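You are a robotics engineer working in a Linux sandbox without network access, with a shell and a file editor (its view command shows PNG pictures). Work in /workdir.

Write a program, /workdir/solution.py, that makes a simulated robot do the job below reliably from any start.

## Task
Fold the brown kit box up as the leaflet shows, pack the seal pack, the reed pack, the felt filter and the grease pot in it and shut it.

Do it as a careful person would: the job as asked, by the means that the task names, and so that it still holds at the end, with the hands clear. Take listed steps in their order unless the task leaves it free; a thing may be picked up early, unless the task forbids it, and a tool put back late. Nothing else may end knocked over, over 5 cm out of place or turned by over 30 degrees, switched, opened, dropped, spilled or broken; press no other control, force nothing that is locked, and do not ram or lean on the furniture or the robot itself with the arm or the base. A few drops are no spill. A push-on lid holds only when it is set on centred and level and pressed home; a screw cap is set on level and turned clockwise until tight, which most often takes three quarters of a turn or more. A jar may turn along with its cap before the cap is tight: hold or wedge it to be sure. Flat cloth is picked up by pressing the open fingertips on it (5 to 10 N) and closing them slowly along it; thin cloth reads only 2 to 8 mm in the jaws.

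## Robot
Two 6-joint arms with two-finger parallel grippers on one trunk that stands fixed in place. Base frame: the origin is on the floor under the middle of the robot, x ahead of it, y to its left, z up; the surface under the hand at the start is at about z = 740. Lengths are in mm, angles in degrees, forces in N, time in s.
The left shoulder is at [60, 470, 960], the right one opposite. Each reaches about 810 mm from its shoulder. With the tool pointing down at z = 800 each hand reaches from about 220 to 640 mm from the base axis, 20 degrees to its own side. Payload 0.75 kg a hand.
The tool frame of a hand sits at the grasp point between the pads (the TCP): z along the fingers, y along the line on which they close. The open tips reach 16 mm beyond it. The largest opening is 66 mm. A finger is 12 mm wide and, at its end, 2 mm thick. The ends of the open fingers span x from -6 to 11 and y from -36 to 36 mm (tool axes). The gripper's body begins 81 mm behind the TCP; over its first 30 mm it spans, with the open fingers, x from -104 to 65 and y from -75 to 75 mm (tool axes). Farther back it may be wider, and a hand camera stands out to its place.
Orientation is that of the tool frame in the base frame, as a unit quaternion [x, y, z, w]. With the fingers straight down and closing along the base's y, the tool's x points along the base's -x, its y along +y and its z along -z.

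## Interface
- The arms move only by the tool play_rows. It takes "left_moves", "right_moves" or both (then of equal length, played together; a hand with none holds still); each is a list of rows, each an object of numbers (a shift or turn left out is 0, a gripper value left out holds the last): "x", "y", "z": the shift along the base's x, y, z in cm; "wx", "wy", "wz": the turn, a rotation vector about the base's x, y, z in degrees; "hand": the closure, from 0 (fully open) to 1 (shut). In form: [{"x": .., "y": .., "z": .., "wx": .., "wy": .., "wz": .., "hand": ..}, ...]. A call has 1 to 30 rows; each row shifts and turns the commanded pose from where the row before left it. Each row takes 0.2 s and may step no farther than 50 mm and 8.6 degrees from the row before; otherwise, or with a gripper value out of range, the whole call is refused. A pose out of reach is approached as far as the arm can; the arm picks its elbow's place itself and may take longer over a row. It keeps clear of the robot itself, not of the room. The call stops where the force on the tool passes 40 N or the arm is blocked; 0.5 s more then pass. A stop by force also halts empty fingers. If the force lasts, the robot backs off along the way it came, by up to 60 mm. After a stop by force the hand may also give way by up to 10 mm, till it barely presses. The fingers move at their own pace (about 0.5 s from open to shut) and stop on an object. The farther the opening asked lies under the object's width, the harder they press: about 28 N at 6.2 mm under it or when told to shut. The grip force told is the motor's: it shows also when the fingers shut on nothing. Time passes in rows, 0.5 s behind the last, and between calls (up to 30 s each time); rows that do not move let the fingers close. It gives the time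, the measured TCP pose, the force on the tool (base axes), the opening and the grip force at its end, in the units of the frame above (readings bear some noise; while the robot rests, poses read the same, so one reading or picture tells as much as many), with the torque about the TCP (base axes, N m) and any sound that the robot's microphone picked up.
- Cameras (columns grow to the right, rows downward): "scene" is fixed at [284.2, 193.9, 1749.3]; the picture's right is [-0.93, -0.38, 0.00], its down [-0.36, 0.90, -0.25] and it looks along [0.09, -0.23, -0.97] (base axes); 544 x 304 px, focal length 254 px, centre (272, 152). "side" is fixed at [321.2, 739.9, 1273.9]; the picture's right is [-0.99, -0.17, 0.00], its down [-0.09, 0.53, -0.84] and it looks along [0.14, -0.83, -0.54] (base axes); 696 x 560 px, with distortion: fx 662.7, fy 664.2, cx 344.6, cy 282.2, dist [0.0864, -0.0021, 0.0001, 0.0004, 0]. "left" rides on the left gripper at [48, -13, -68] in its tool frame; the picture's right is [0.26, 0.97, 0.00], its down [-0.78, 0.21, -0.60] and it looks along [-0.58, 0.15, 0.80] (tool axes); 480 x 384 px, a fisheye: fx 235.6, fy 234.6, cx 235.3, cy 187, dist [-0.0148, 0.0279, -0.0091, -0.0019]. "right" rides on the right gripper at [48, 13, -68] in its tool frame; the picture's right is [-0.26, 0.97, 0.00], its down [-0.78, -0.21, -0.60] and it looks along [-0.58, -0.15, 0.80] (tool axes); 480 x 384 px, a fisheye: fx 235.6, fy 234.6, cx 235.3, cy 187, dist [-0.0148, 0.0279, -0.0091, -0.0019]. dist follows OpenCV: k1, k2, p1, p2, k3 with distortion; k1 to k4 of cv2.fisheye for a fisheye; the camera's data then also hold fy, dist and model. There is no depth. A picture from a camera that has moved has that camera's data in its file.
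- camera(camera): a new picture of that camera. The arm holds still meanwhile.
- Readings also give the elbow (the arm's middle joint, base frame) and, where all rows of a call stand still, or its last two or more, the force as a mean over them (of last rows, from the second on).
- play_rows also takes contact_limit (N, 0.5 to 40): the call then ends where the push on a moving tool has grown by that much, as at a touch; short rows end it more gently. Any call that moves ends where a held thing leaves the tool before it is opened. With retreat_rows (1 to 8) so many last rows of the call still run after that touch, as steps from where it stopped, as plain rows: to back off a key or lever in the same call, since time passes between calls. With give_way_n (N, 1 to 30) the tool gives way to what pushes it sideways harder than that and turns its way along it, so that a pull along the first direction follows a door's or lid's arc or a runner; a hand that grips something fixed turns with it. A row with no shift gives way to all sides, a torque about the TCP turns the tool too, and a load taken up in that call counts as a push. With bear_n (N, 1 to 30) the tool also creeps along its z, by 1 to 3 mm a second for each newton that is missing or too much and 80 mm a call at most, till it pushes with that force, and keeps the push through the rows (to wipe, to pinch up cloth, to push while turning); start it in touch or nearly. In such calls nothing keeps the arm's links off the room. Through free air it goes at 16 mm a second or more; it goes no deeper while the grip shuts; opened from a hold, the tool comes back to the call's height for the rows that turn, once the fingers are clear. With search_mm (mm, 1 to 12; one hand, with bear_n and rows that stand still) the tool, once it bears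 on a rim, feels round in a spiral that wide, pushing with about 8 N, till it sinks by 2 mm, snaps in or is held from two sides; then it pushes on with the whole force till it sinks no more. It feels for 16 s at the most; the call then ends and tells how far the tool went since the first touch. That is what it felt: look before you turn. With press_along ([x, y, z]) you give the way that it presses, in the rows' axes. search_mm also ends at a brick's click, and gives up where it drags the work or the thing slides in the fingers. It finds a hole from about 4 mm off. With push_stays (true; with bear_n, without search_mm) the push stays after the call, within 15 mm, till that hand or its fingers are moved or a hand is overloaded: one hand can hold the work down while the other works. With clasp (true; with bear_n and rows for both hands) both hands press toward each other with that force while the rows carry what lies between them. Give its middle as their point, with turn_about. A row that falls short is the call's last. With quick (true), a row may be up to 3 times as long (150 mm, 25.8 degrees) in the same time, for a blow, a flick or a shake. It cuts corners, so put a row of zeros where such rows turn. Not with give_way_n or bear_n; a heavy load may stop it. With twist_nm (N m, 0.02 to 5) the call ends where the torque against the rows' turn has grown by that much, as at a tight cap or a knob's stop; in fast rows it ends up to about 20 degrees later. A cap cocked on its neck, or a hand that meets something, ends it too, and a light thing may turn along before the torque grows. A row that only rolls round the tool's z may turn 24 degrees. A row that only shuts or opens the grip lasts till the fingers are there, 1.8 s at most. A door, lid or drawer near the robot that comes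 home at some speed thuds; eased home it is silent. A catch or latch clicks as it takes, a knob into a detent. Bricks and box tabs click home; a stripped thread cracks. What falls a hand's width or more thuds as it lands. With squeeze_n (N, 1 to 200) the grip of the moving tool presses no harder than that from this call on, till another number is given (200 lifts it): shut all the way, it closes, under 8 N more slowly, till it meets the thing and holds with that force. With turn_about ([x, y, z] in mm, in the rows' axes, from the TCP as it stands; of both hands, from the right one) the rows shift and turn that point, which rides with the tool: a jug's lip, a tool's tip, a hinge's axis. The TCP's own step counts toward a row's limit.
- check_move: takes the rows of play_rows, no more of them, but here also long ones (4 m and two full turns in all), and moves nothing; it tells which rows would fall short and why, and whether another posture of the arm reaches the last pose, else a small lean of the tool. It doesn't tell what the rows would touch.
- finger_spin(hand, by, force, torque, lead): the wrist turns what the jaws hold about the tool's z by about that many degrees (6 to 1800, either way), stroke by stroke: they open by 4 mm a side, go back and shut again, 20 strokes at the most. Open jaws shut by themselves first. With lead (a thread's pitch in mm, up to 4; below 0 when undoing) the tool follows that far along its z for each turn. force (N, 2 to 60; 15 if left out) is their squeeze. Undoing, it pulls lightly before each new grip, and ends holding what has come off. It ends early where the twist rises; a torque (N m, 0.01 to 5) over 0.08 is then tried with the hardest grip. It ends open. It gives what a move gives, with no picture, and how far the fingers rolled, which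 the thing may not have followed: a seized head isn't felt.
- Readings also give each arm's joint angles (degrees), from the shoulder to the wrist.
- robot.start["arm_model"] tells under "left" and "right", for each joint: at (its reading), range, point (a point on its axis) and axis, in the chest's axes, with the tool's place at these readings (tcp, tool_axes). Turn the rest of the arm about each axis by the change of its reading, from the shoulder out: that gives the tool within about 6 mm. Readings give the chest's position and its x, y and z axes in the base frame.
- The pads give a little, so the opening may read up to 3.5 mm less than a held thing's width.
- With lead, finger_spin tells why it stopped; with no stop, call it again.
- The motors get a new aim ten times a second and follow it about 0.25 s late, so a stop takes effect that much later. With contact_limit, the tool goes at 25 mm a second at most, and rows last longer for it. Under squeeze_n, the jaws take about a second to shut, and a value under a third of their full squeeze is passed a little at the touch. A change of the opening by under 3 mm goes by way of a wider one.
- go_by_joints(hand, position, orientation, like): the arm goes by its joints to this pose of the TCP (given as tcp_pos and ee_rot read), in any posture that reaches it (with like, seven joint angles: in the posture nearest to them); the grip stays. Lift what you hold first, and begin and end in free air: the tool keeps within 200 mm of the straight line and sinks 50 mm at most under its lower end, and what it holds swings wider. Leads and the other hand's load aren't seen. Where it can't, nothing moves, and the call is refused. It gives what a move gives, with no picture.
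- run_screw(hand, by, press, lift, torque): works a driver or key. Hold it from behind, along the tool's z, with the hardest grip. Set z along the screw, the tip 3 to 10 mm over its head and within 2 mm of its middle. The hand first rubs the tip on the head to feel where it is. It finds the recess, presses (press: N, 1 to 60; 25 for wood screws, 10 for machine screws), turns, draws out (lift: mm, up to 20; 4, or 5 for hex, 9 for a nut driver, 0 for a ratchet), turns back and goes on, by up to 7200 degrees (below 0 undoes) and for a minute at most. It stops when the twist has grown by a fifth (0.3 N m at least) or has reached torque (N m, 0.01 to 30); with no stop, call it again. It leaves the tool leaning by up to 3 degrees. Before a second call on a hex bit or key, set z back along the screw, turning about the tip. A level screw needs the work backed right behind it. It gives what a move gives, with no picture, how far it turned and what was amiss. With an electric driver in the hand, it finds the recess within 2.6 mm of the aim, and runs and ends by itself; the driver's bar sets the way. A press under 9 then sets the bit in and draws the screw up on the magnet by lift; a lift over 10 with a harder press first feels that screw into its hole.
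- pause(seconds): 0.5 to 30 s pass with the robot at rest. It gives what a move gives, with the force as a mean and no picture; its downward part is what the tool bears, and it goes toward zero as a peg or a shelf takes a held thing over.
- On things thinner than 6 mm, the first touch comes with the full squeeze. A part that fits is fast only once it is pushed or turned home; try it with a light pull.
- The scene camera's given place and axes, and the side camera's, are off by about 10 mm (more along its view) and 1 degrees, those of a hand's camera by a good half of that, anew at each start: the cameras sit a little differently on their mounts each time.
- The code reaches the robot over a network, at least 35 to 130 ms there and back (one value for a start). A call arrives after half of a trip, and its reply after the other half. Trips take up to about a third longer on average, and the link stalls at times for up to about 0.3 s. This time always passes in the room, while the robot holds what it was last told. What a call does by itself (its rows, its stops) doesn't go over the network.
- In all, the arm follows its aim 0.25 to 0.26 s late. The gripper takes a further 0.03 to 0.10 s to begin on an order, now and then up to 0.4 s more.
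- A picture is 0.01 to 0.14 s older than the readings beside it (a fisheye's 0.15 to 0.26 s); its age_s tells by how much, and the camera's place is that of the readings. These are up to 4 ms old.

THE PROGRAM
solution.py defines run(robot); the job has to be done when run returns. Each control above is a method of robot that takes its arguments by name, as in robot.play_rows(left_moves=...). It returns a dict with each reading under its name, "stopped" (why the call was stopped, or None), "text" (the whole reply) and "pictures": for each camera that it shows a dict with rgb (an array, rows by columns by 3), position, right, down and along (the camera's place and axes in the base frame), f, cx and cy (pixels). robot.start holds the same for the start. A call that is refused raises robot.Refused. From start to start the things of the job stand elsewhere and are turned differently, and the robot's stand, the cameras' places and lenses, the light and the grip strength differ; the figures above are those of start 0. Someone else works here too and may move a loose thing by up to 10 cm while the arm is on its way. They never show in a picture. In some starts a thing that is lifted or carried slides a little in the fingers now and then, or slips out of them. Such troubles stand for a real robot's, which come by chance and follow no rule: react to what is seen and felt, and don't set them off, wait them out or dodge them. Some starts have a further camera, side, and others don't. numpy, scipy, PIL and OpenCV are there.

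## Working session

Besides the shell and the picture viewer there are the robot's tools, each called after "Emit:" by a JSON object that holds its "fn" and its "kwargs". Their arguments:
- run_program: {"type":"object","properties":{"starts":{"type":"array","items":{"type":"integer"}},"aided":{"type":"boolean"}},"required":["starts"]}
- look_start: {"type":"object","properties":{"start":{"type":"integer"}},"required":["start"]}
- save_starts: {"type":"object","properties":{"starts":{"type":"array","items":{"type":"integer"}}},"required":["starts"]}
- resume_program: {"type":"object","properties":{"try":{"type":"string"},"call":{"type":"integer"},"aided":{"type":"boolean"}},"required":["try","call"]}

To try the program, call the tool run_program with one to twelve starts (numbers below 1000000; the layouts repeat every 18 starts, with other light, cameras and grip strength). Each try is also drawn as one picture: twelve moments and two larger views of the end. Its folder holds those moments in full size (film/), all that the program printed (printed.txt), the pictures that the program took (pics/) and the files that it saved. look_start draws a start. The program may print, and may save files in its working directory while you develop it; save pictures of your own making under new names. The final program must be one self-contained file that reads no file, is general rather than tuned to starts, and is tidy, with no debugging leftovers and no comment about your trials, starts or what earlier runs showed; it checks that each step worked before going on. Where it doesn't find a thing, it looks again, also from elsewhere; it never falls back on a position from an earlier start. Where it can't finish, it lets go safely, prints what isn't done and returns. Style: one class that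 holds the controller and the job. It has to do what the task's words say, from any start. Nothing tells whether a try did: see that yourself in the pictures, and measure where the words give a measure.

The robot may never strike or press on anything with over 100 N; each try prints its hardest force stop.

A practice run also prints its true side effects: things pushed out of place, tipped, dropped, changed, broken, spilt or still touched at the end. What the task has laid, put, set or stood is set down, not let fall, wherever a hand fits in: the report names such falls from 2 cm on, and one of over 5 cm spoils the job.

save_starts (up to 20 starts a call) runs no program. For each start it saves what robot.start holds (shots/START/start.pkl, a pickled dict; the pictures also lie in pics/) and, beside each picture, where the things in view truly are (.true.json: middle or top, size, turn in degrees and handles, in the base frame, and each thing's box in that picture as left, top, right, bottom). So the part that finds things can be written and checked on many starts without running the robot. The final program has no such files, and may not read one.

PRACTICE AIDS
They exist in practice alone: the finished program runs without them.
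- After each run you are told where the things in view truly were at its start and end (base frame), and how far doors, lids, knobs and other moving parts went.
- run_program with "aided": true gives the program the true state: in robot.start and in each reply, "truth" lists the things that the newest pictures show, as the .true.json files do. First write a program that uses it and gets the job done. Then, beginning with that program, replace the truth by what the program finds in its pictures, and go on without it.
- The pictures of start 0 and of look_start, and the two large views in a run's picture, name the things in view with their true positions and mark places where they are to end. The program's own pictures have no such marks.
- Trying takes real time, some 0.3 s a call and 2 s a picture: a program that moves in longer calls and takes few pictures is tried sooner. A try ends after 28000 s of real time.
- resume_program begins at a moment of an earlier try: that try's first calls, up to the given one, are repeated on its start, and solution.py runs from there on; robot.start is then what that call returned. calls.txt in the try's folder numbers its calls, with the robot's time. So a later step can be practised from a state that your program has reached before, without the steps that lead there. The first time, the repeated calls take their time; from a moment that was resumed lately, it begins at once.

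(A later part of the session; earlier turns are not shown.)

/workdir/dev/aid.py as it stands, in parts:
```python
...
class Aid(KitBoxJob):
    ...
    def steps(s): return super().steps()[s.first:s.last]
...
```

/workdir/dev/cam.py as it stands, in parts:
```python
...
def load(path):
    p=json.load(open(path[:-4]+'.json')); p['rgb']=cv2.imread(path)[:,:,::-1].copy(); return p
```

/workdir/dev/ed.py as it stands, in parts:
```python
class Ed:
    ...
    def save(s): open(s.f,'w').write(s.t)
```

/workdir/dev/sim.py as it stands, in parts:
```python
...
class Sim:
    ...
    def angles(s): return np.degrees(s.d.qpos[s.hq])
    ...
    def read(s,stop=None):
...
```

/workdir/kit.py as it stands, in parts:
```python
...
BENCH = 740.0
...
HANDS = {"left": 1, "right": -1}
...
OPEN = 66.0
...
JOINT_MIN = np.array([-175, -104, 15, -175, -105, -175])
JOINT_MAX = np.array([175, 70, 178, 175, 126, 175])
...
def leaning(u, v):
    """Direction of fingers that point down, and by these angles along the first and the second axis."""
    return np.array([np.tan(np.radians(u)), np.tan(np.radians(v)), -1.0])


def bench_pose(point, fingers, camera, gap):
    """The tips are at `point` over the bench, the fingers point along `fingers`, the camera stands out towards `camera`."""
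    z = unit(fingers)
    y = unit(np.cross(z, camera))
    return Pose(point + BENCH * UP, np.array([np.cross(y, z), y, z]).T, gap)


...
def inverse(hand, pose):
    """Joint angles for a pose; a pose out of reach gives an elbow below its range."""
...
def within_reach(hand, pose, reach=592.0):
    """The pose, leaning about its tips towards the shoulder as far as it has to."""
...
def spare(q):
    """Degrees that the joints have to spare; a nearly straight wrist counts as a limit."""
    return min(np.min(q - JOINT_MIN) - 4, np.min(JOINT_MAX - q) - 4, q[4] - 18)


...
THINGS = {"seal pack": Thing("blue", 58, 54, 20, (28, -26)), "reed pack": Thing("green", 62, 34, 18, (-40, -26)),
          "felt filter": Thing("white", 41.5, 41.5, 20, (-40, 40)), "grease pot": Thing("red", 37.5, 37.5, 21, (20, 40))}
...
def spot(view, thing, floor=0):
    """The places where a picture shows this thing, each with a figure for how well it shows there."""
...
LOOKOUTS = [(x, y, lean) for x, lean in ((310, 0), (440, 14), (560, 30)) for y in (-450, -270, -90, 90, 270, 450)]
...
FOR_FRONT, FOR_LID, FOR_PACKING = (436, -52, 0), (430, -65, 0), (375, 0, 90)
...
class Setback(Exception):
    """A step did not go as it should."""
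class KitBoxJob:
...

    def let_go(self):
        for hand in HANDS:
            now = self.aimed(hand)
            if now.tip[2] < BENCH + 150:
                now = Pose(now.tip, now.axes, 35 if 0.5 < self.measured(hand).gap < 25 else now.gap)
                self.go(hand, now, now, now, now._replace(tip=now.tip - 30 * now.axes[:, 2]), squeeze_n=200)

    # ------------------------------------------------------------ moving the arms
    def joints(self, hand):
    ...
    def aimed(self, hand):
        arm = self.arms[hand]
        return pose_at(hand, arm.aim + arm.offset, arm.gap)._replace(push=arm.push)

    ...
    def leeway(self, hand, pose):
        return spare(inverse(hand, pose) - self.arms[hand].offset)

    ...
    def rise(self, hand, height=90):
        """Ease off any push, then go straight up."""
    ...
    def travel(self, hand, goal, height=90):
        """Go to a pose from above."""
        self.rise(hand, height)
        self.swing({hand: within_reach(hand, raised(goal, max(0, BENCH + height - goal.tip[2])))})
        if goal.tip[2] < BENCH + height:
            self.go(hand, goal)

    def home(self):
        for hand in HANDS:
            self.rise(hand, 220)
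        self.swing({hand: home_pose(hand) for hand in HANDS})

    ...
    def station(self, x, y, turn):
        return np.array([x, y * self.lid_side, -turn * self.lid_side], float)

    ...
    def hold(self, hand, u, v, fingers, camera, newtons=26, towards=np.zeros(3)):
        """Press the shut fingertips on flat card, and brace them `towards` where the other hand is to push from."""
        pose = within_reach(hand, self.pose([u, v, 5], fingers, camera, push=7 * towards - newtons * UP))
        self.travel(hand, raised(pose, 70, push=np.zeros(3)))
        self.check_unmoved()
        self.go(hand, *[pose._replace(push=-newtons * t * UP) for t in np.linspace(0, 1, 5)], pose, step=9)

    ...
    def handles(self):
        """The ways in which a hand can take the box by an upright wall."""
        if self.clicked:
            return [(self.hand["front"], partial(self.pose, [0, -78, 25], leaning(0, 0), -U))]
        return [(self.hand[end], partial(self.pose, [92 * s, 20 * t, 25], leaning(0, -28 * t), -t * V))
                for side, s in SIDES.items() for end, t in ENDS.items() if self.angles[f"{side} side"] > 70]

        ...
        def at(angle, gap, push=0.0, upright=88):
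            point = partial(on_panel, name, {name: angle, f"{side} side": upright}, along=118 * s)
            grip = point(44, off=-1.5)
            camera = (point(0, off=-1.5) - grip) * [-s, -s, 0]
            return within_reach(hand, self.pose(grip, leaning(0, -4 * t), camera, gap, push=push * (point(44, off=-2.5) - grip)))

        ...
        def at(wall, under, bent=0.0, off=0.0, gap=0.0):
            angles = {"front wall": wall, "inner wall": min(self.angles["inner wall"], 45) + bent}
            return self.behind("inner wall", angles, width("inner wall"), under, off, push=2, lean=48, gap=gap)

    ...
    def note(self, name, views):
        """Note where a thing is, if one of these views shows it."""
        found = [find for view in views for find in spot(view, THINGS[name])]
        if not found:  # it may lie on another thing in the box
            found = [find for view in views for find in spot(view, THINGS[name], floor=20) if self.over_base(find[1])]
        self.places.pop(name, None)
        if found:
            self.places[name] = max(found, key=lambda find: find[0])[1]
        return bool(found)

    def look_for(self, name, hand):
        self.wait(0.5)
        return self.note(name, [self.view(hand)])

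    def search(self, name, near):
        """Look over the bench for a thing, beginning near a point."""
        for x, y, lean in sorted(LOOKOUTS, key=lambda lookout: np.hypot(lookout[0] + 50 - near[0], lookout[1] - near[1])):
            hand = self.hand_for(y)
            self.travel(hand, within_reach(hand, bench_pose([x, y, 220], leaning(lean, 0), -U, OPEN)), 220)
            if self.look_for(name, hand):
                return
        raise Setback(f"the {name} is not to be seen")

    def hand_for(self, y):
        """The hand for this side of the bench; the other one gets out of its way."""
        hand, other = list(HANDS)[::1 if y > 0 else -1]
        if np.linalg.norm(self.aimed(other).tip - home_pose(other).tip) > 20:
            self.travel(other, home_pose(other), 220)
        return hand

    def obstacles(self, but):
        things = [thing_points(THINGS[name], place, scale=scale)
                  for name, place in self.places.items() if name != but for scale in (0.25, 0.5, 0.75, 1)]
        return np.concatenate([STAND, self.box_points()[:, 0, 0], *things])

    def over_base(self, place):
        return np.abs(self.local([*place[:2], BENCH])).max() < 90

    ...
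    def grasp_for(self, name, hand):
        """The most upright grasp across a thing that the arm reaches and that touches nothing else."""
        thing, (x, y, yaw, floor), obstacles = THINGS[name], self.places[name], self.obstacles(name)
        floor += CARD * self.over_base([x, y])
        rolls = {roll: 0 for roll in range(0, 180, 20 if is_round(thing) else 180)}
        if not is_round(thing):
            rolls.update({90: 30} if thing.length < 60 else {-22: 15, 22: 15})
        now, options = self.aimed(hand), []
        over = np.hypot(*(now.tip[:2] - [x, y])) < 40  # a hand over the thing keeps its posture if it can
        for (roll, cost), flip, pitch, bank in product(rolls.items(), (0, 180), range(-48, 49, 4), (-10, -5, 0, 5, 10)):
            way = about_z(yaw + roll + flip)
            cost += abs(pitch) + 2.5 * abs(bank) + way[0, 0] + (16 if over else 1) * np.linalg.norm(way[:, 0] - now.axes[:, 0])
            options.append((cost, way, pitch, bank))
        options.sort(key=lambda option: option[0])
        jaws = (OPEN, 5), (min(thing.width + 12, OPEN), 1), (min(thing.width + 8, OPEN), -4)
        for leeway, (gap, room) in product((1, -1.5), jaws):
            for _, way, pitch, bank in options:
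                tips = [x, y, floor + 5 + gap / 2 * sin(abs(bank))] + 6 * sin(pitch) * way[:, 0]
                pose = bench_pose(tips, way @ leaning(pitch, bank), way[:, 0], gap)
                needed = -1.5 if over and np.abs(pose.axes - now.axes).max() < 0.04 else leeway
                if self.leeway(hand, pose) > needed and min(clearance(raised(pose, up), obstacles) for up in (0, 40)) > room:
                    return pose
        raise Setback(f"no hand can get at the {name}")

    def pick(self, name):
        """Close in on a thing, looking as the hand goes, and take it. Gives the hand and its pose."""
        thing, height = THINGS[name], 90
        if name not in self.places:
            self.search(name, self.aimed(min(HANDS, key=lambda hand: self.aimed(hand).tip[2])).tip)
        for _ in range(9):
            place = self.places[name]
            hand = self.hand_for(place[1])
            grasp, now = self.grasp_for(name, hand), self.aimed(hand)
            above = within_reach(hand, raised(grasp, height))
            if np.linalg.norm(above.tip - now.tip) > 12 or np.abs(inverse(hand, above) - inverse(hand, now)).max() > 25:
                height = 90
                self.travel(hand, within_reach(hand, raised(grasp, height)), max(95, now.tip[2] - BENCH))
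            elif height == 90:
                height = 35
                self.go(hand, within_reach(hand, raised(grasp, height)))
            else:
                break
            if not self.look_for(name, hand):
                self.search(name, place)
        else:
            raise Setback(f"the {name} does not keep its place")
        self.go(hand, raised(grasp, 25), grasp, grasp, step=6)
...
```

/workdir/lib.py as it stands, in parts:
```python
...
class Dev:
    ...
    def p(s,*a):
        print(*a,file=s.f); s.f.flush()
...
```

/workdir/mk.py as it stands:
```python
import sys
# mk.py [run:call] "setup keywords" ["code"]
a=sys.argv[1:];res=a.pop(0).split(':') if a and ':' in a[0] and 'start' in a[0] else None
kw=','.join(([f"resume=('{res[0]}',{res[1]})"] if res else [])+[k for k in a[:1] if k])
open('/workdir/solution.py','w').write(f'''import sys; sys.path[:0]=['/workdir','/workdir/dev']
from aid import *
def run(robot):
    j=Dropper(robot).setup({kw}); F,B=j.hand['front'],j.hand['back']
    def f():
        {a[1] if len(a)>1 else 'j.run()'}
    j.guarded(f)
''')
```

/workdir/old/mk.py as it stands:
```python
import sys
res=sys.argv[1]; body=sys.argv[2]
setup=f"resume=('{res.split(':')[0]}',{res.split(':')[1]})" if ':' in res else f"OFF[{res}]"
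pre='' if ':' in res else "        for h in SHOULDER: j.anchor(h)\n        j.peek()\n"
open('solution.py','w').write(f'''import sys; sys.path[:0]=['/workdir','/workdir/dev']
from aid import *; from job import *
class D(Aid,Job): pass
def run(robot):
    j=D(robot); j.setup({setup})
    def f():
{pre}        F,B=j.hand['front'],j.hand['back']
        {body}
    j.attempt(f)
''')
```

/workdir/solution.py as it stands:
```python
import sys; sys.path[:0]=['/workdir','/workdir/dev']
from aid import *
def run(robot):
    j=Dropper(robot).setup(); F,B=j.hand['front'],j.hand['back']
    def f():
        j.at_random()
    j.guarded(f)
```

```bash
cd /workdir && ./S 105 332 . 170 | grep -A22 -m1 '^@6 '; echo; ./S 105 334 . 170 | grep -B4 -A10 -m1 'near back ear$'; sed -n '/def fold_ear/,/def fold_wing/p' kit.py
```

```text
@6 #252 555s roll the front wall in
@ box [421 -52 0] [-0.7 -0.5 -0.9] front wall 0/0 inner wall 23/25
 range right [45.4 44.5 77.4 -5.3 56.8 48 ] [45.9 45.7 78.7 -5.3 56.9 48.4]
 ** ['FORCE left
@ at fold_front:979 hook_tabs:1036 go:589 move:586 play:571 # 292
@ PRINT Trying to roll the front wall in: a move was stopped: FORCE left
 > jump 301 look_at_box:772 brown kit box [422 -52 1 1 0] [ 376 -120 1 176 1]
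@ box [393 -76 0] [16.7 44 -0.8] front wall 60/89 inner wall 325/170
@6 #303 675s roll the front wall in
 ** ['heard: thud']
@ at fold_front:973 bring_box:848 check_unmoved:802 # 307
@ PRINT Trying to roll the front wall in: the box has been moved
@ box [ 374 -123 0] [-1.5 -3 -0.6] front wall 54/51 inner wall 217/110
@6 #314 696s roll the front wall in
 > jump 325 look_at_box:772 brown kit box [ 375 -120 1 1 0] [428 -51 -1 2 0]
@ box [427 -53 -1] [-0.5 -1.8 -0.3] front wall 46/45 inner wall 175/110
 ** ['heard: click, click']
@ box [427 -53 -2] [-1.4 -2 -0.7] front wall 89/90 inner wall 178/179
@7 #352 782s turn in the far back ear
@ box [427 -53 -2] [-1.1 -1.6 -0.7] far back ear 85/nan
@8 #372 842s turn in the near back ear
@ box [431 -65 0] [-1.3 -1.4 -0.8]
@ box [430 -66 0] [-1.9 -2.1 -0.8] near back ear 85/87

@7 #234 584s turn in the far back ear
 > jump 246 look_at_box:772 brown kit box [455 -43 1 1 0] [438 -58 1 2 0]
@ box [430 -64 0] [-8.1 -5.9 -0.8]
@ box [429 -63 1] [-8.2 -5.2 -0.8] far back ear 85/nan
@8 #268 665s turn in the near back ear
 range left [ -57.6 15.7 85.7 -3.9 58.2 -173 ] [-41.3 31.9 87.9 -0.1 71.9 -46.7]
@ at fold_ear:956 travel:633 swing:604 play:551 # 272
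@ PRINT Trying to turn in the near back ear: the left arm cannot reach
@ box [428 -67 1] [-8.6 -5.8 -0.9] near back ear 85/-35
@8 #280 686s turn in the near back ear
@ box [428 -67 1] [-8.6 -5.7 -0.9] near back ear 85/-35
@9 #298 738s fold the far wing
@ box [429 -66 2] [-7.8 -5.4 -0.5] far wing 102/100 near back ear 85/-35
@10 #325 818s fold the near wing
@ box [428 -68 1] [-7.7 -5.8 -1 ] near wing 97/98 near back ear 85/-35
    def fold_ear(self, end, side):
        """Take an ear between the jaws and turn it about its crease."""
        hand, s, t, name = self.hand[end], SIDES[side], ENDS[end], f"{side} {end} ear"

        def at(angle, gap, push=0.0, upright=88):
            point = partial(on_panel, name, {name: angle, f"{side} side": upright}, along=118 * s)
            grip = point(44, off=-1.5)
            camera = (point(0, off=-1.5) - grip) * [-s, -s, 0]
            return within_reach(hand, self.pose(grip, leaning(0, -4 * t), camera, gap, push=push * (point(44, off=-2.5) - grip)))

        if end == "front":
            self.bring_box(FOR_FRONT, (18, 20, 4))
            self.hold(self.hand["back"], 0, 100, leaning(8, -30), -V, 15)
        else:
            self.bring_box(FOR_LID)
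            self.steady()
        self.folding, start = {name: 85}, np.clip(self.angles[name] - 12, -22, 60)
        self.travel(hand, at(start, 60))
        self.go(hand, *[at(a, 12, 1.5) for a in np.linspace(start, 142, 12)], at(142, 5, 2), step=12, turn=7)
        self.wait(15)
        # turning the ear tips the side outward, so the ear is pulled down to stand it up again
        self.go(hand, at(120, 12), at(95, 12), *[at(92, 0)] * 4, *[at(92, 0, upright=95)] * 4, *[at(88, 30, upright=92)] * 3)
        self.check_fold(20)

    def behind(self, name, angles, reach, under=0.0, off=0.0, push=1.5, lean=50.0, gap=0.0):
        """The inner fingertip at a panel's outer face, `reach` from its crease and `under` farther along the finger's back."""
        point, out = partial(on_panel, name, angles, reach), PANELS[name].out
        slope = max(sum(angles.values()), 90 - lean + FLARE)
        return self.pose(point() + off * out - under * (UP * sin(slope) + out * cos(slope)), leaning(0, -lean * out[1]), -U,
                         gap, -out, point(off=-push) - point())

    def fold_front(self):
        """Stand the front wall up, roll the inner wall over the ears and press its tabs into their slots."""
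        if not self.clicked:
            self.bring_box(FOR_FRONT, (18, 20, 4))
            if self.angles["front wall"] < 15 and on_panel("inner wall", self.angles, width("inner wall"))[2] < 16:
                self.bend_inner_wall()
            self.hold(self.hand["back"], 0, 52, leaning(8, -33), -V, 20)
            self.folding = {"front wall": 90, "inner wall": 178}
            self.roll_front()
            self.hook_tabs()
        self.check_fold(18)
        if not self.clicked:
            self.steady(26)
            self.wait(3)
            self.check_fold(18)
        if not self.clicked:
            raise Setback("the tabs did not click")

    @property
    def clicked(self):
        return self.heard.count("click") >= 2

    def bend_inner_wall(self):
        """Bend the inner wall up so far that the fingers get under it."""
        self.hold(self.hand["back"], 0, 52, leaning(8, -33), -V, towards=-V)
        self.folding = {"front wall": 0, "inner wall": 34}
        at = partial(self.at_edge, "inner wall", 0, [leaning(0, 9), leaning(0, 15)], -U)
        self.fold_up(self.hand["front"], "inner wall", at, upto=75, press=4, dwell=2, prised=45)
        self.check_fold(20)

    def raise_front(self):
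        """Break the front wall's crease by lifting the inner wall's edge, then stand the wall up by a push near its top.

        The fingertip changes its place only while it is unloaded, or its friction would fold the inner wall over.
        """
        def at(wall, under, bent=0.0, off=0.0, gap=0.0):
            angles = {"front wall": wall, "inner wall": min(self.angles["inner wall"], 45) + bent}
            return self.behind("inner wall", angles, width("inner wall"), under, off, push=2, lean=48, gap=gap)

        hand, start = self.hand["front"], np.clip(self.angles["front wall"], 0, 20)
        self.travel(hand, at(start, 12, off=40))
        self.go(hand, *[at(wall, 12, bent=min(wall - start, 12)) for wall in np.linspace(start, 84, 16)], step=10)
        self.go(hand, *[at(wall, 12) for wall in np.linspace(75, 20, 5)], at(22, 44))
        self.go(hand, *[at(wall, 44, gap=np.interp(wall, [30, 70], [0, 50])) for wall in np.linspace(22, 84, 12)], step=10)

    def roll_front(self):
        """The inner fingertip rolls the inner wall over while the outer one keeps the front wall upright."""
        def at(v, z, lean, gap, inward, down):
            return self.pose([0, v, z], leaning(0, lean), -U, gap, -V, inward * V - down * UP)

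        hand = self.hand["front"]
        if self.angles["front wall"] < 35 or self.angles["inner wall"] < 55:
            self.raise_front()
            stages = FIRST_BEND + ROLL
        else:
            self.travel(hand, at(-185, 28, 48, OPEN, 0, 0))
            stages = BEND_AGAIN + ROLL
        self.go(hand, *[at(*stage) for pair in zip(stages, stages[1:]) for stage in np.linspace(*pair, 8)], step=8)

    def hook_tabs(self):
        """Pinch the two walls together, then ease the grip and stroke downward, which takes the tabs into their slots."""
        def at(z, gap, lift=0.0):
            return self.pose([0, max(-83 + gap / 2, -78), z], leaning(0, -2), -U, gap, push=lift * UP)

        hand = self.hand["front"]
        for _ in range(5):
            self.go(hand, *[at(9, 21)] * 6, *[at(14, 0, 4)] * 8)
            if self.measured(hand).gap < 9.3:
                break
        for squeeze in (8, 4):
            if not self.clicked and self.measured(hand).tip[2] > BENCH + 8:
                self.go(hand, *[at(7, 0, -min(2 * row, 16)) for row in range(18)], squeeze_n=squeeze)
        self.go(hand, at(7, 0), *[at(7, 0)._replace(gap=36)] * 3, squeeze_n=200)

    def fold_wing(self, side):
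```

```bash
cd /workdir && ./T 105 332 284 308 '^#|\*\*'; echo; ./T 105 334 268 298 '^#|\*\*'; ./S 105 334 'near back ear' | tail -4;  python3 - <<'E'
import sys,pickle,glob,re; sys.path[:0]=['/workdir','/workdir/dev']
from aid import *
S=pickle.load(open('/workdir/runs/105_start334/snaps.pkl','rb')); print({h:a.offset for h,a in S[268]['arms'].items()})
# holding hand's force at the end of hold() before roll_front
out=[]
for f in sorted(glob.glob('/workdir/runs/*/log.txt')):
    if int(f.split('/')[3][:3])<80: continue
    last=None
    for l in open(f):
        if ' hold:' in l: last=l
        if ' raise_front:' in l and last:
            v=np.array(re.search(r'f \[(.*?)\]',last)[1].split(),float); out.append(round(np.linalg.norm(v))); break
print(sorted(out))
E
```

```text
#284 raise_front:1012 F [1 -154 23] e [1 0.5 0.9] f [-6 -3 4] g0.0
#285 raise_front:1013 F [2 -102 52] e [2.5 -0.6 1.4] f [-6 -5 4] g49.5
#290 roll_front:1027 F [-1 -72 21] e [-0.8 0.4 1.1] f [-8 -11 8] g23.1
#291 hook_tabs:1036 F [0 -74 17] e [0.2 3.6 3.4] f [6 8 -7] g18.6
#292 hook_tabs:1036 F [-0 -74 17] e [0 0 0] f [5 5 0] g21.9
 ** ['FORCE left row 2
#293 let_go:496 B [-6 67 27] e [-4.5 0.8 -4.9] f [7 -7 -5] g0.0
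#294 let_go:496 F [0 -74 46] e [0.8 -0.2 -1 ] f [-1 -1 -6] g35.5
#295 rise:626 F [-1 -74 87] e [0.1 -0.7 -2.7] f [-0 -1 -6] g35.6
#297 rise:626 B [-4 67 85] e [-3.1 0.1 -5.4] f [-2 1 -5] g0.0
#299 look_at_box:769 B [-43 224 222] e [1.2 -1.3 2.2] f [-1 -0 -5] g0.0
#299 look_at_box:769 F [-45 -145 219] e [0.5 -0.1 -1.4] f [8 7 0] g10.8
#304 travel:633 B [-51 543 219] e [0.4 -2.8 -1.1] f [7 -1 0] g66.0
#305 travel:633 F [94 -19 90] e [1.6 0.5 -0.3] f [-8 -6 1] g39.7
 ** ['heard: thud']
#306 travel:635 F [92 -20 74] e [0.1 0.1 -1 ] f [3 2 2] g39.7
#308 let_go:496 F [109 9 102] e [0.5 0.9 0.6] f [10 5 -3] g39.7

#269 travel:633 F [-0 -59 90] e [-0.5 -0.7 -0.4] f [3 0 3] g0.0
#270 travel:635 F [-1 -59 84] e [-1 -0.8 -1.7] f [-2 -1 2] g0.0
#272 steady:823 F [2 -56 52] e [1.5 2 1.3] f [4 1 13] g0.0
#272 travel:633 B [-40 226 221] e [-0.9 0.4 1.5] f [6 -5 -1] g0.0
#273 let_go:496 F [-1 -82 68] e [-0.6 0.7 0.1] f [7 3 -6] g0.0
#274 rise:626 F [0 -82 91] e [0.1 0.5 1 ] f [9 2 -6] g0.0
#275 rise:626 F [-1 -83 96] e [-1.3 -0.1 -0.7] f [4 2 -6] g0.0
#276 look_at_box:769 B [-41 226 222] e [-0.1 0.1 2 ] f [5 -4 -0] g0.0
#276 look_at_box:769 F [-49 -145 220] e [-0.2 -0.9 -0.4] f [8 5 0] g0.0
#281 travel:633 F [-0 -59 89] e [-0.3 -0.5 -1.2] f [3 1 2] g0.0
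#282 travel:635 F [-1 -59 84] e [-0.5 -0.6 -1.9] f [-1 -2 3] g0.0
#284 steady:823 F [1 -57 52] e [1.3 0.8 0.8] f [0 0 14] g0.0
#285 travel:633 B [-54 100 89] e [0.5 -0.1 -1 ] f [-8 13 -1] g59.8
#286 travel:635 B [-55 101 29] e [-0.4 0.4 -0.5] f [1 -3 3] g59.8
#287 fold_ear:957 B [-68 40 30] e [-2.7 -3.3 0.6] f [-10 17 2] g4.2
#289 fold_ear:960 B [-46 78 28] e [0.2 -2.1 1.9] f [9 -15 -4] g29.9
#290 rise:626 F [-0 -57 88] e [-0.5 0.7 -1.9] f [8 4 -6] g0.0
#291 rise:626 B [-47 79 90] e [0.1 -1.2 -0.4] f [-2 2 -6] g29.9
#292 rise:626 F [-1 -58 94] e [-1.1 0.3 -2.5] f [5 3 -6] g0.0
#293 rise:626 B [-46 78 97] e [0.3 -1.5 1.3] f [-3 3 -6] g29.9
#294 look_at_box:769 B [-41 224 221] e [0.6 -2 1.3] f [7 -9 1] g0.0
#294 look_at_box:769 F [-48 -144 220] e [0.8 0.4 0.4] f [9 6 1] g0.0
@ box [379 3 -90] [-5.4 -4.2 -0.5] near back ear 85/-36
@ box [379 2 -90] [-5.1 -5.1 -0.6] near back ear 85/-36
@ box [430 -64 -0] [-8.5 -6.3 -0.4] near back ear 85/-36
@ box [431 -68 -1] [-7.7 -6.6 -1 ] back wall 88/nan lid 91/92 flap 88/87 near back ear 85/-41
{'left': array([ 0.3, -0.2,  0.1, -2.3,  0.9,  3.6]), 'right': array([-0.2,  0.2,  0.2, -1.6,  3.3, -0.3])}
[11, 12, 12, 12, 12, 12, 12, 12, 12, 12, 13, 13, 13, 13, 13, 14, 14, 14, 14, 14, 14, 14, 14, 14, 14, 14, 14, 14, 14, 14, 14, 15, 15, 15, 15, 16, 16, 16, 16, 16, 16, 17, 17, 17, 17, 17, 20]
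```

```bash
cd /workdir && cat > tmp/ctx13/o.py <<'E'
import sys,pickle,glob,re; sys.path[:0]=['/workdir','/workdir/dev']
from aid import *
S=pickle.load(open('/workdir/runs/105_start332/snaps.pkl','rb'))
for n in (285,290,291,292): r=S[n]['reading']; print(n,r['left_wrist_force'],r['left_tcp_pos'],r['right_wrist_force'],r['stopped'])
print(S[292]['reading']['text'][:400])
O={}
for f in sorted(glob.glob('/workdir/runs/*/snaps.pkl')):
    if int(f.split('/')[3][:3])<55: continue
    try: S=pickle.load(open(f,'rb'))
    except Exception: continue
    if not S: continue
    st=S[max(S)]
    if st['arms']['left'].offset.any(): O[f.split('_start')[1].split('/')[0]]=[a.offset for a in st['arms'].values()]
A=np.concatenate(list(O.values())); print(len(O),'sd',A.std(0),'min',A.min(0),'max',A.max(0)); np.save('tmp/ctx13/offsets.npy',A)
E
python3 tmp/ctx13/o.py; sed -n '/def at_edge/,/def fold_side/p' kit.py; sed -n '/def fold_wing/,/def fold_back/p' kit.py
```

```text
285 [-0.3, 1.2, 14.5] [418.5, 11.2, 757.4] [-6.4, -5.3, 4.2] None
290 [-0.9, -0.2, 12.8] [418.8, 10.8, 757.6] [-8.2, -10.6, 7.7] None
291 [-1.9, 2.3, 16.9] [418.9, 10.6, 757.5] [6.3, 8.3, -7.0] None
292 [1.3, -1.3, 0.0] [420.6, 10.4, 759.0] [4.7, 5.2, 0.2] stopped in row 2 (left hand): the force on the tool passed its limit at 40 N (the readings are from after the stop); the commanded pose is now the measured one
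clock: 661.0
left_tcp_pos: [420.6, 10.4, 759.0]
left_ee_rot: [-0.654, 0.699, -0.247, -0.147]
left_wrist_force: [1.3, -1.3, 0.0]
left_ft_torque: [-0.06, -0.09, 0.07]
left_opening: 0.0
left_finger_force: 0.1
left_joint angles: [46.2, 46.9, 0.0, 83.8, 41.8, 25.7, 98.0]
left_elbow: [240.0, 282.2, 1121.0]
right_tcp_pos: [424.7, -117.9, 773.0]
right_ee_rot: [-0.003, 0.999, -0.021, 0.034]
right_wrist_for
68 sd [0.9 0.2 0.3 2.5 1.5 2.3] min [-1.8 -0.6 -0.8 -6.9 -3.4 -4.6] max [2.6 0.4 0.7 4.2 3.4 6.4]
    def at_edge(self, name, along, fingers, camera, angle=0.0, strut=0.0, lift=0.0, below=0.0, beyond=0.0):
        """Open jaws whose outer fingertip meets a panel's free edge, pushing along the panel and across it.

        `fingers` lists their direction at the start and, if that is another, once the panel is upright.
        """
        out = PANELS[name].out
        radial, normal = out * cos(angle) + UP * sin(angle), UP * cos(angle) - out * sin(angle)
        point = on_panel(name, {name: angle}, width(name), along) - below * (UP if angle < 90 else radial)
        way = fingers[0] + np.interp(angle, [30, 90], [0, 1]) * (fingers[-1] - fingers[0])
        return self.pose(point + beyond * out + UP, way, camera, OPEN, out, lift * normal - strut * radial)

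    def lag(self, hand):
        return self.local(self.measured(hand).tip) - self.local(self.aimed(hand).tip)

    def engage(self, hand, at):
        """Feel for the bench with the outer fingertip and slide it against the panel's edge. Gives the height felt.

        Slid straight away from the robot, the tip would jam on the bench: there it comes in aslant and bears less.
        """
        def outside(**options):
            pose = at(beyond=8, **options)
            return pose._replace(tip=pose.tip - slant * HANDS[hand] * about_z(self.place[2]) @ V)

        slant, weight = (6, 0.7) if at(strut=1).push[0] > 0.5 else (0, 1)
        self.go(hand, outside(below=-12), outside(), outside(lift=-5), step=7)
        height = np.clip(self.lag(hand)[2] - 0.5 + max(self.reading[f"{hand}_wrist_force"][2] - 12, 0) / 6, -1, 3)
        pushes = (3, 8), (3, 8), (4, 6), *np.linspace((5, 3), (13, 2), 5)
        self.go(hand, outside(below=-height - 1),
                *[at(0, strut, -down * weight, 2 * weight - height) for strut, down in pushes], step=3.5)
        return height

    def prise(self, hand, name, at, upto, strut):
        """Break a flat panel's crease by lifting its edge with the friction of the fingertip.

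        Where that has slipped off before, it presses harder and gives the crease time to yield.
        """
        at, strut = partial(at, beyond=-2), strut + min(4 * self.slips[name], 10)
        self.travel(hand, at(below=-25, beyond=8))
        height = self.engage(hand, at)
        way = [at(a, np.interp(a, [0, 3], [13, strut]), min(5, a / 2), -height) for a in np.degrees(RISE / width(name)) if a < upto]
        self.go(hand, *way[:20], step=9)
        if self.slips[name]:
            self.wait(15)
        self.go(hand, *way[20:], step=9)
        self.slips[name] += self.lag(hand) @ PANELS[name].out < -strut / 2
        self.go(hand, at(upto, strut / 2), at(upto), at(below=-width(name) * sin(upto), beyond=10))

    def fold_up(self, hand, name, at, upto, press, dwell, prised=30, strut=18):
        """Sweep a panel over with the outer finger and hold it there."""
        start = self.angles[name] - 30
        if start < 7:
            self.prise(hand, name, at, prised, strut)
            self.engage(hand, at)
        else:
            self.travel(hand, at(start, below=-25, beyond=8))
        self.go(hand, *[at(a, np.interp(a, [15, 50], [13, 0]), 4, np.interp(a, [7, 50], [6, 12]))
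                        for a in np.linspace(7, 70, 12) if a > start],
                *[at(a, 0, np.interp(a, [upto - 23, upto], [4, press]), 12) for a in np.linspace(70, upto, 12)], step=9)
        self.wait(dwell)
        self.go(hand, at(upto, below=12), at(0.8 * upto, below=12), at(0.55 * upto, below=10, beyond=4),
                at(0.55 * upto, below=-35, beyond=15), step=15)

    def fold_side(self):
    def fold_wing(self, side):
        s, name = SIDES[side], f"{side} wing"
        self.bring_box(FOR_LID)
        self.travel(self.hand["back"], self.pose([100 * s, 300, 90], leaning(0, -18), -V, OPEN))
        self.hold(self.hand["front"], -20 * s, 174, leaning(12, 32), V, towards=s * U)
        at = partial(self.at_edge, name, 227, [leaning(-7 * s, -18 - 7 * s), leaning(-7 * s, -22 - 3 * s)], -V)
        self.folding = {name: 97}  # a wing has to lean inward to pass the side
        self.fold_up(self.hand["back"], name, at, upto=158 - 2 * s, press=9, dwell=20)
        self.check_fold(6)

    def fold_flap(self):
        self.bring_box(FOR_LID)
        self.travel(self.hand["back"], self.pose([0, 330, 90], leaning(0, -20), -V, OPEN))
        self.hold(self.hand["front"], 5, 192, leaning(14, 33), V, towards=V)
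        at = partial(self.at_edge, "flap", 0, [leaning(0, -9), leaning(0, -20)], -U)
        self.folding = {"flap": 60}
        self.fold_up(self.hand["back"], "flap", at, upto=125, press=7, dwell=1, strut=23)
        self.check_fold(15)

    def fold_back(self):
```

```bash
cd /workdir && cat > dev/dry.py <<'E'
"""Kinematic dry run with large joint offsets: where do joints come near their limits?"""
import sys,pickle,inspect,collections; sys.path[:0]=['/workdir','/workdir/dev']
from aid import *
from multiprocessing import Pool
S0=pickle.load(open('/workdir/runs/105_start334/snaps.pkl','rb')); S0=S0[min(k for k in S0 if S0[k]['stepno']==2)]
class Dry(KitBoxJob):
    def play(s,tracks,**o):
        f=sys._getframe(1)
        while f.f_code.co_name in('move','go','swing','travel','rise'): f=f.f_back
        for h,t in tracks.items():
            Q=np.array([q for q,*_ in t]); m=np.minimum(Q-JOINT_MIN,JOINT_MAX-Q).min(0)-2
            s.out.append((s.what,f.f_code.co_name,int(m.argmin())+1,m.min())); a=s.arms[h]; a.aim,a.gap,a.push=t[-1]
        if f.f_code.co_name=='hook_tabs': s.heard+='click click'
    def measured(s,h): return s.aimed(h)
    def anchor(s,h): pass
    def wait(s,t): pass
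    def view(s,c): pass
    def check_unmoved(s): pass
    def track(s,v): s.angles.update(s.folding); return True
    def bring_box(s,station,tolerance=(8,12,3)):
        super().bring_box(station,tolerance)
        if s.handles(): s.place=s.station(*station)+s.g.uniform(-.99,.99,3)*tolerance
def one(seed):
    j=object.__new__(Dry); j.__dict__.update(copy.deepcopy(S0)); j.g=g=np.random.default_rng(seed); j.out=[]
    j.lid_side=int(g.choice([1,-1])); j.place=np.array([g.uniform(405,495),g.uniform(-80,80),g.uniform(-24,24)])
    for a in j.arms.values(): a.offset=g.uniform(-1,1,6)*[2.7,.7,.9,8,4.5,8]
    for w,step in j.steps()[2:]:
        j.what=w
        if w.startswith(('pack','check')): j.bring_box(FOR_PACKING,(10,20,6))
        else: step()
        j.folding={}
    j.home(); return j.out
with Pool(4) as p: R=p.map(one,range(120))
M=collections.defaultdict(dict)
for i,o in enumerate(R):
    for w,f,k,m in o: M[w,f,k][i]=min(m,M[w,f,k].get(i,99))
for k,v in M.items():
    if min(v.values())<1.5: print(k,'worst %.1f'%min(v.values()),'fails',sum(m<0 for m in v.values()))
print('runs failing',sum(any(m<0 for *_,m in o) for o in R),'of',len(R))
E
time python3 dev/dry.py
```

```text
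('turn in the near back ear', 'fold_ear', 6) worst -4.3 fails 22
runs failing 22 of 120
real	1m6.834s
user	2m9.358s
sys	0m0.250s
```

```bash
cd /workdir; python3 - <<'E'
s=open('kit.py').read()
def r(a,b):
    global s
    assert s.count(a)==1,a
    s=s.replace(a,b)
r('''        self.travel(hand, at(start, 60))
''','''        start = next((a for a in start + np.arange(12) if self.leeway(hand, at(a, 60)) > -1), start)
        self.travel(hand, at(start, 60))
''')
r('''    def let_go(self):
        for hand in HANDS:
''','''    def let_go(self):
        """The upper hand leaves first, so that the lower one keeps the box from rising with it."""
        for hand in sorted(HANDS, key=lambda hand: -self.aimed(hand).tip[2]):
''')
r('''now.axes[:, 2]), squeeze_n=200)
''','''now.axes[:, 2]), squeeze_n=200)
                self.rise(hand)
''')
open('kit.py','w').write(s)
E
python3 dev/dry.py; for s in 335 336; do ./S 105 $s 'thing' | grep -v NONE | tail -2; done; ./S 105 330 'thing|DROP|jump' | sed -n 5,22p
```

```text
('turn in the near back ear', 'fold_ear', 6) worst 0.5 fails 0
runs failing 0 of 120
 thing 542 reed pack [479.5 460 -77 0 ] [ 3.5 -3 0 ] [9 0]
 thing 581 reed pack [385 3 173 0] [ 11 -23 2] [32 0]
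 thing 580 felt filter [ 494.5 -440.5 0 0 ] [ -2.5 -2.5 -20 ] [10 0]
 thing 605 felt filter [692.5 -59 0 0 ] [79.5 70 19 ] [ 10 180]
 thing 75 felt filter [ 659 -234 0 0] [ 9 3 -83] [10 0]
 thing 78 felt filter [ 658.5 -234.5 0 0 ] [ 8.5 2.5 -83 ] [10 0]
 > jump 85 travel:633 felt filter [ 650 -237 83 10 0] [ 578 -315 102 19 34]
@ DROP room 0.5 [ 587.8 -314.6 782 ] -> None
 thing 98 felt filter [ 588 -319 0 0] [10 -4 78] [19 34]
 thing 102 felt filter [ 588 -314 0 0] [10 1 78] [19 34]
 thing 105 felt filter NONE [19 34]
 thing 109 felt filter [ 591 -313 0 0] [13 2 78] [19 34]
 thing 113 felt filter [ 586 -312 0 0] [ 8 3 78] [19 34]
 thing 116 felt filter NONE [19 34]
 thing 120 felt filter [ 589.5 -313 0 0 ] [11.5 2 78 ] [19 34]
 thing 124 felt filter [ 585.5 -313.5 0 0 ] [ 7.5 1.5 78 ] [19 34]
 thing 127 felt filter NONE [19 34]
 thing 131 felt filter [ 590 -313 0 0] [12 2 78] [19 34]
 thing 135 felt filter [ 586.5 -313 0 0 ] [ 8.5 2 78 ] [19 34]
 thing 138 felt filter NONE [19 34]
 thing 142 felt filter [ 588 -314 0 0] [10 1 78] [19 34]
 > jump 180 look_at_box:772 brown kit box [436 17 -9 1 0] [410 -52 0 2 0]
```

```bash
cd /workdir && python3 - <<'E'
s=open('kit.py').read()
def r(a,b):
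    global s
    assert s.count(a)==1,a
    s=s.replace(a,b)
r('''        """Look over the bench for a thing, beginning near a point."""
        for x, y, lean in sorted(LOOKOUTS, key=lambda lookout: np.hypot(lookout[0] + 50 - near[0], lookout[1] - near[1])):
            hand = self.hand_for(y)
            self.travel(hand, within_reach(hand, bench_pose([x, y, 220], leaning(lean, 0), -U, OPEN)), 220)
            if self.look_for(name, hand):
                return
''','''        """Look over the bench for a thing, beginning near a point. A find counts if it also shows from above."""
        def shows_from(x, y, lean=0):
            hand = self.hand_for(y)
            self.travel(hand, within_reach(hand, bench_pose([x, y, 220], leaning(lean, 0), -U, OPEN)), 220)
            return self.look_for(name, hand)

        for lookout in sorted(LOOKOUTS, key=lambda lookout: np.hypot(lookout[0] + 50 - near[0], lookout[1] - near[1])):
            if shows_from(*lookout) and shows_from(*np.clip(self.places[name][:2], (300, -560), (560, 560))):
                return
''')
r('''        raise Setback(f"no hand can get at the {name}")
''','''        del self.places[name]
        raise Setback(f"no hand can get at the {name}")
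''')
r('''        for _ in range(9):
            place = self.places[name]
''','''        for looks in range(9):
            place = self.places[name]
''')
r('''            elif height == 90:
''','''            elif height == 90 and looks < 5:
''')
open('kit.py','w').write(s)
E
cp kit.py tmp/ctx13/kit10.py; python3 - <<'E'
import sys; sys.path[:0]=['/workdir']
from kit import *
print(min((round(spare(inverse('left',within_reach('left',bench_pose([x,y,220],leaning(0,0),-U,OPEN)))),1),x,y) for x in range(300,561,20) for y in range(0,561,20)))
E
grep -m1 '^@13' runs/105_start335/log.txt runs/105_start336/log.txt; python3 mk.py 094_start213:404 "drops={'seal pack':[0.6],'reed pack':[0.93],'felt filter':[0.92],'grease pot':[0.72]}"
```

```text
(np.float64(17.0), 460, 60)
runs/105_start335/log.txt:@13 #439 1109s pack the seal pack
runs/105_start336/log.txt:@13 #440 1070s pack the seal pack
```

Emit:
{"fn": "resume_program", "kwargs": {"try": "094_start213", "call": 404, "aided": true}}

```text
start 213: the program ran to its end; ended at 1367 s after 175 calls; force stops 0; side effects: reed pack was let fall 2 cm into its place; picture: runs/106_start213/film.png
truly, at the start (base frame, mm): brown kit box middle [470.0, 70.0, 741.0], turned -178.0 degrees; seal pack middle [543.0, 387.0, 750.0], turned -98.0 degrees; brown kit box inside top [470.0, 68.0, 743.0], turned -178.0 degrees; reed pack middle [656.0, 502.0, 749.0], turned -177.0 degrees; felt filter middle [705.0, -194.0, 750.0], turned 151.0 degrees; grease pot middle [441.0, -320.0, 750.0], turned -157.0 degrees; brown kit box right back ear middle [355.0, -42.0, 741.0], turned to 0.0 degrees (shut 90.0, open 0.0); brown kit box right front ear middle [348.0, 173.0, 741.0], turned to -0.0 degrees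 (shut 90.0, open 0.0); brown kit box right side middle [351.0, 66.0, 741.0], turned to 0.0 degrees (shut 90.0, open 0.0); brown kit box right lid wing middle [369.0, -148.0, 741.0], turned to 0.0 degrees (shut 90.0, open 0.0); brown kit box wall top middle [465.0, 208.0, 741.0], turned to -0.0 degrees (shut 90.0, open 0.0); brown kit box inner wall middle [464.0, 237.0, 741.0], turned to -0.0 degrees (shut 90.0, open 0.0); brown kit box front wall middle [466.0, 178.0, 741.0], turned to -0.0 degrees (shut 90.0, open 0.0); brown kit box back wall middle [473.0, -39.0, 741.0], turned to -0.0 degrees (shut 90.0, open 0.0); brown kit box lid middle [476.0, -142.0, 741.0], turned to 0.0 degrees (shut 90.0, open 0.0); brown kit box left front ear middle [584.0, 181.0, 741.0], turned to -0.0 degrees (shut 90.0, open 0.0)
truly, at the end (base frame, mm): brown kit box middle [371.0, -8.0, 741.0], turned -92.0 degrees; seal pack middle [345.0, 22.0, 753.0], turned 179.0 degrees; brown kit box inside top [373.0, -8.0, 743.0], turned -92.0 degrees; reed pack middle [371.0, 0.0, 772.0], turned 178.0 degrees; felt filter middle [574.0, -345.0, 750.0], turned -180.0 degrees; grease pot middle [499.0, -418.0, 750.0], turned -156.0 degrees; brown kit box right side middle [368.0, -98.0, 768.0], turned to 91.3 degrees (shut 90.0, open 0.0); brown kit box left side middle [374.0, 84.0, 768.0], turned to 90.0 degrees (shut 90.0, open 0.0)
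truly, parts that move: brown kit box right back ear turns from 90 (shut) to 0 (open) degrees: 0 at the start, 0 to 88.7 on the way, 88.5 at the end; brown kit box right front ear turns from 90 (shut) to 0 (open) degrees: -0 at the start, -0 to 89.6 on the way, 89.6 at the end; brown kit box right side turns from 90 (shut) to 0 (open) degrees: 0 at the start, 0 to 91.3 on the way, 91.3 at the end; brown kit box right lid wing turns from 90 (shut) to 0 (open) degrees: 0 at the start, 0 to 93.7 on the way, 93.7 at the end; brown kit box wall top turns from 90 (shut) to 0 (open) degrees: -0 at the start, -0 to 94.6 on the way, 93.3 at the end; brown kit box inner wall turns from 90 (shut) to 0 (open) degrees: -0 at the start, -0 to 86.1 on the way, 85.9 at the end; brown kit box front wall turns from 90 (shut) to 0 (open) degrees: -0 at the start, -0 to 89.8 on the way, 89.5 at the end; brown kit box back wall turns from 90 (shut) to 0 (open) degrees: -0 at the start, -0 to 40.3 on the way, 36.7 at the end
```

```bash
cd /workdir; ./S 106 213 . 140 | grep -vE 'jump.*(pack|filter|pot)|letting go|practice|@ box|NONE|@ at' | head -70
```

```text
@13 #404 1050s pack the seal pack
 > jump 418 look_at_box:774 brown kit box [419 53 180 1 0] [371 -8 -92 1 0]
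 thing 425 seal pack [545.5 395 83 0 ] [2.5 8 1 ] [10 0]
 thing 428 seal pack [545.5 394.5 83 0 ] [2.5 7.5 1 ] [10 0]
@ DROP seal pack 0.6 [428.4 172.3 818.6] -> [ 424 166 -148 10 0]
@13 #444 1120s pack the seal pack
 thing 453 seal pack [429 175.5 32 0 ] [5 9.5 0 ] [10 0]
 thing 456 seal pack [429 174 33 0] [5 8 1] [10 0]
 thing 460 seal pack [429.5 173 32 0 ] [5.5 7 0 ] [10 0]
 thing 463 seal pack [429 172.5 32 0 ] [5 6.5 0 ] [10 0]
 slid -2
 thing 477 seal pack [353 28 0 0] [8 6 1] [13 0]
@14 #477 1172s pack the reed pack
 thing 481 reed pack [655 513 4 0] [-1 11 1] [9 0]
 thing 484 reed pack [655 512.5 4 0 ] [-1 10.5 1 ] [9 0]
@ DROP reed pack 0.93 [378.2 6.6 817.2] -> [371 0 178 32 0]
@14 #500 1206s pack the reed pack
 thing 524 reed pack [389.5 -15 -2 0 ] [ 18.5 -15 0 ] [32 0]
 thing 529 reed pack [382 7.5 0 0 ] [11 7.5 2 ] [32 0]
@ PRINT Trying to pack the reed pack: no hand can get at the reed pack
@14 #536 1273s pack the reed pack
 thing 540 reed pack [388.5 -15.5 1 0 ] [ 17.5 -15.5 3 ] [32 0]
 thing 545 reed pack [383 8 0 0] [12 8 2] [32 0]
@ PRINT Trying to pack the reed pack: no hand can get at the reed pack
@14 #552 1306s pack the reed pack
 thing 556 reed pack [389 -13.5 1 0 ] [ 18 -13.5 3 ] [32 0]
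 thing 561 reed pack [381 7.5 180 0 ] [10 7.5 2 ] [32 0]
@ PRINT Trying to pack the reed pack: no hand can get at the reed pack
@14 #568 1340s pack the reed pack
 thing 572 reed pack [390.5 -16 0 0 ] [ 19.5 -16 2 ] [32 0]
 thing 577 reed pack [382 7.5 0 0 ] [11 7.5 2 ] [32 0]
@ PRINT Trying to pack the reed pack: no hand can get at the reed pack
@ CRASH rasp_for
 raise Setback(f"no hand can get at the {name}")
kit.Setback: no hand can get at the reed pack
During handling of the above exception, another exception occurred:
Traceback (most recent call last):
 File "/workdir/dev/aid.py", line 88, in guarded
 try: f()
 ~^^
 File "solution.py", line 6, in f
 j.run()
 ~~~~~^^
 File "/workdir/kit.py", line 467, in run
 while steps and self.attempt(*steps[0]):
 ~~~~~~~~~~~~^^^^^^^^^^^
 File "/workdir/dev/aid.py", line 46, in attempt
 return super().attempt(what,f)
 ~~~~~~~~~~~~~~~^^^^^^^^
 File "/workdir/kit.py", line 480, in attempt
 self.recover()
 ~~~~~~~~~~~~^^
 File "/workdir/dev/aid.py", line 111, in recover
 if s.drops and s.tries[s.stepno]>4: raise RuntimeError('given up')
 ^^^^^^^^^^^^^^^^^^^^^^^^^^^^^^
RuntimeError: given up
@ end 579 1367.1 16
```

```bash
cd /workdir && python3 - <<'E'
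s=open('kit.py').read()
a=s.index('''        found = [find for view in views for find in spot(view, THINGS[name])]'''); b=s.index('    def look_for(')
s=s[:a]+'''        def on_another(place):
            return self.over_base(place) and np.linalg.norm(self.obstacles(name) - [*place[:2], BENCH + 20], axis=1).min() < 8

        self.places.pop(name, None)
        for floor in (0, 20):
            found = [find for view in views for find in spot(view, THINGS[name], floor) if on_another(find[1]) == (floor > 0)]
            if found:
                self.places[name] = max(found, key=lambda find: find[0])[1]
                return True
        return False

'''+s[b:]
open('kit.py','w').write(s)
E
cp kit.py tmp/ctx13/kit10.py; python3 -c "import kit"
```

```text
(no output)
```

Emit:
{"fn": "resume_program", "kwargs": {"try": "094_start213", "call": 404, "aided": true}}

```text
start 213: the program ran to its end; ended at 1980 s after 576 calls; force stops 0; side effects: kit filter was dropped, not set down; kit grease was dropped, not set down; felt filter was let fall 6 cm into its place; grease pot was let fall 7 cm into its place; picture: runs/107_start213/film.png
truly, at the start (base frame, mm): brown kit box middle [470.0, 70.0, 741.0], turned -178.0 degrees; seal pack middle [543.0, 387.0, 750.0], turned -98.0 degrees; brown kit box inside top [470.0, 68.0, 743.0], turned -178.0 degrees; reed pack middle [656.0, 502.0, 749.0], turned -177.0 degrees; felt filter middle [705.0, -194.0, 750.0], turned 151.0 degrees; grease pot middle [441.0, -320.0, 750.0], turned -157.0 degrees; brown kit box right back ear middle [355.0, -42.0, 741.0], turned to 0.0 degrees (shut 90.0, open 0.0); brown kit box right front ear middle [348.0, 173.0, 741.0], turned to -0.0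 degrees (shut 90.0, open 0.0); brown kit box right side middle [351.0, 66.0, 741.0], turned to 0.0 degrees (shut 90.0, open 0.0); brown kit box right lid wing middle [369.0, -148.0, 741.0], turned to 0.0 degrees (shut 90.0, open 0.0); brown kit box wall top middle [465.0, 208.0, 741.0], turned to -0.0 degrees (shut 90.0, open 0.0); brown kit box inner wall middle [464.0, 237.0, 741.0], turned to -0.0 degrees (shut 90.0, open 0.0); brown kit box front wall middle [466.0, 178.0, 741.0], turned to -0.0 degrees (shut 90.0, open 0.0); brown kit box back wall middle [473.0, -39.0, 741.0], turned to -0.0 degrees (shut 90.0, open 0.0); brown kit box lid middle [476.0, -142.0, 741.0], turned to 0.0 degrees (shut 90.0, open 0.0); brown kit box left front ear middle [584.0, 181.0, 741.0], turned to -0.0 degrees (shut 90.0, open 0.0)
truly, at the end (base frame, mm): brown kit box middle [373.0, -10.0, 741.0], turned -91.0 degrees; seal pack middle [346.0, 14.0, 753.0], turned 178.0 degrees; brown kit box inside top [375.0, -10.0, 743.0], turned -91.0 degrees; reed pack middle [346.0, -50.0, 752.0], turned 179.0 degrees; felt filter middle [409.0, -46.0, 753.0], turned -113.0 degrees; grease pot middle [433.0, -146.0, 750.0], turned 158.0 degrees; brown kit box right lid wing middle [549.0, -100.0, 836.0], turned to 93.7 degrees (shut 90.0, open 0.0); brown kit box left side middle [375.0, 81.0, 768.0], turned to 90.0 degrees (shut 90.0, open 0.0); brown kit box right back ear middle [451.0, -74.0, 767.0], turned to 87.7 degrees (shut 90.0, open 0.0); brown kit box right side middle [371.0, -101.0, 768.0], turned to 91.2 degrees (shut 90.0, open 0.0)
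truly, parts that move: brown kit box right back ear turns from 90 (shut) to 0 (open) degrees: 0 at the start, 0 to 88.7 on the way, 87.7 at the end; brown kit box right front ear turns from 90 (shut) to 0 (open) degrees: -0 at the start, -0 to 89.6 on the way, 89.6 at the end; brown kit box right side turns from 90 (shut) to 0 (open) degrees: 0 at the start, 0 to 91.3 on the way, 91.2 at the end; brown kit box right lid wing turns from 90 (shut) to 0 (open) degrees: 0 at the start, 0 to 93.7 on the way, 93.7 at the end; brown kit box wall top turns from 90 (shut) to 0 (open) degrees: -0 at the start, -0 to 94.6 on the way, 93.2 at the end; brown kit box inner wall turns from 90 (shut) to 0 (open) degrees: -0 at the start, -0 to 86.2 on the way, 86 at the end; brown kit box front wall turns from 90 (shut) to 0 (open) degrees: -0 at the start, -0 to 89.8 on the way, 89.5 at the end; brown kit box back wall turns from 90 (shut) to 0 (open) degrees: -0 at the start, -0 to 40.3 on the way, 36.1 at the end
```

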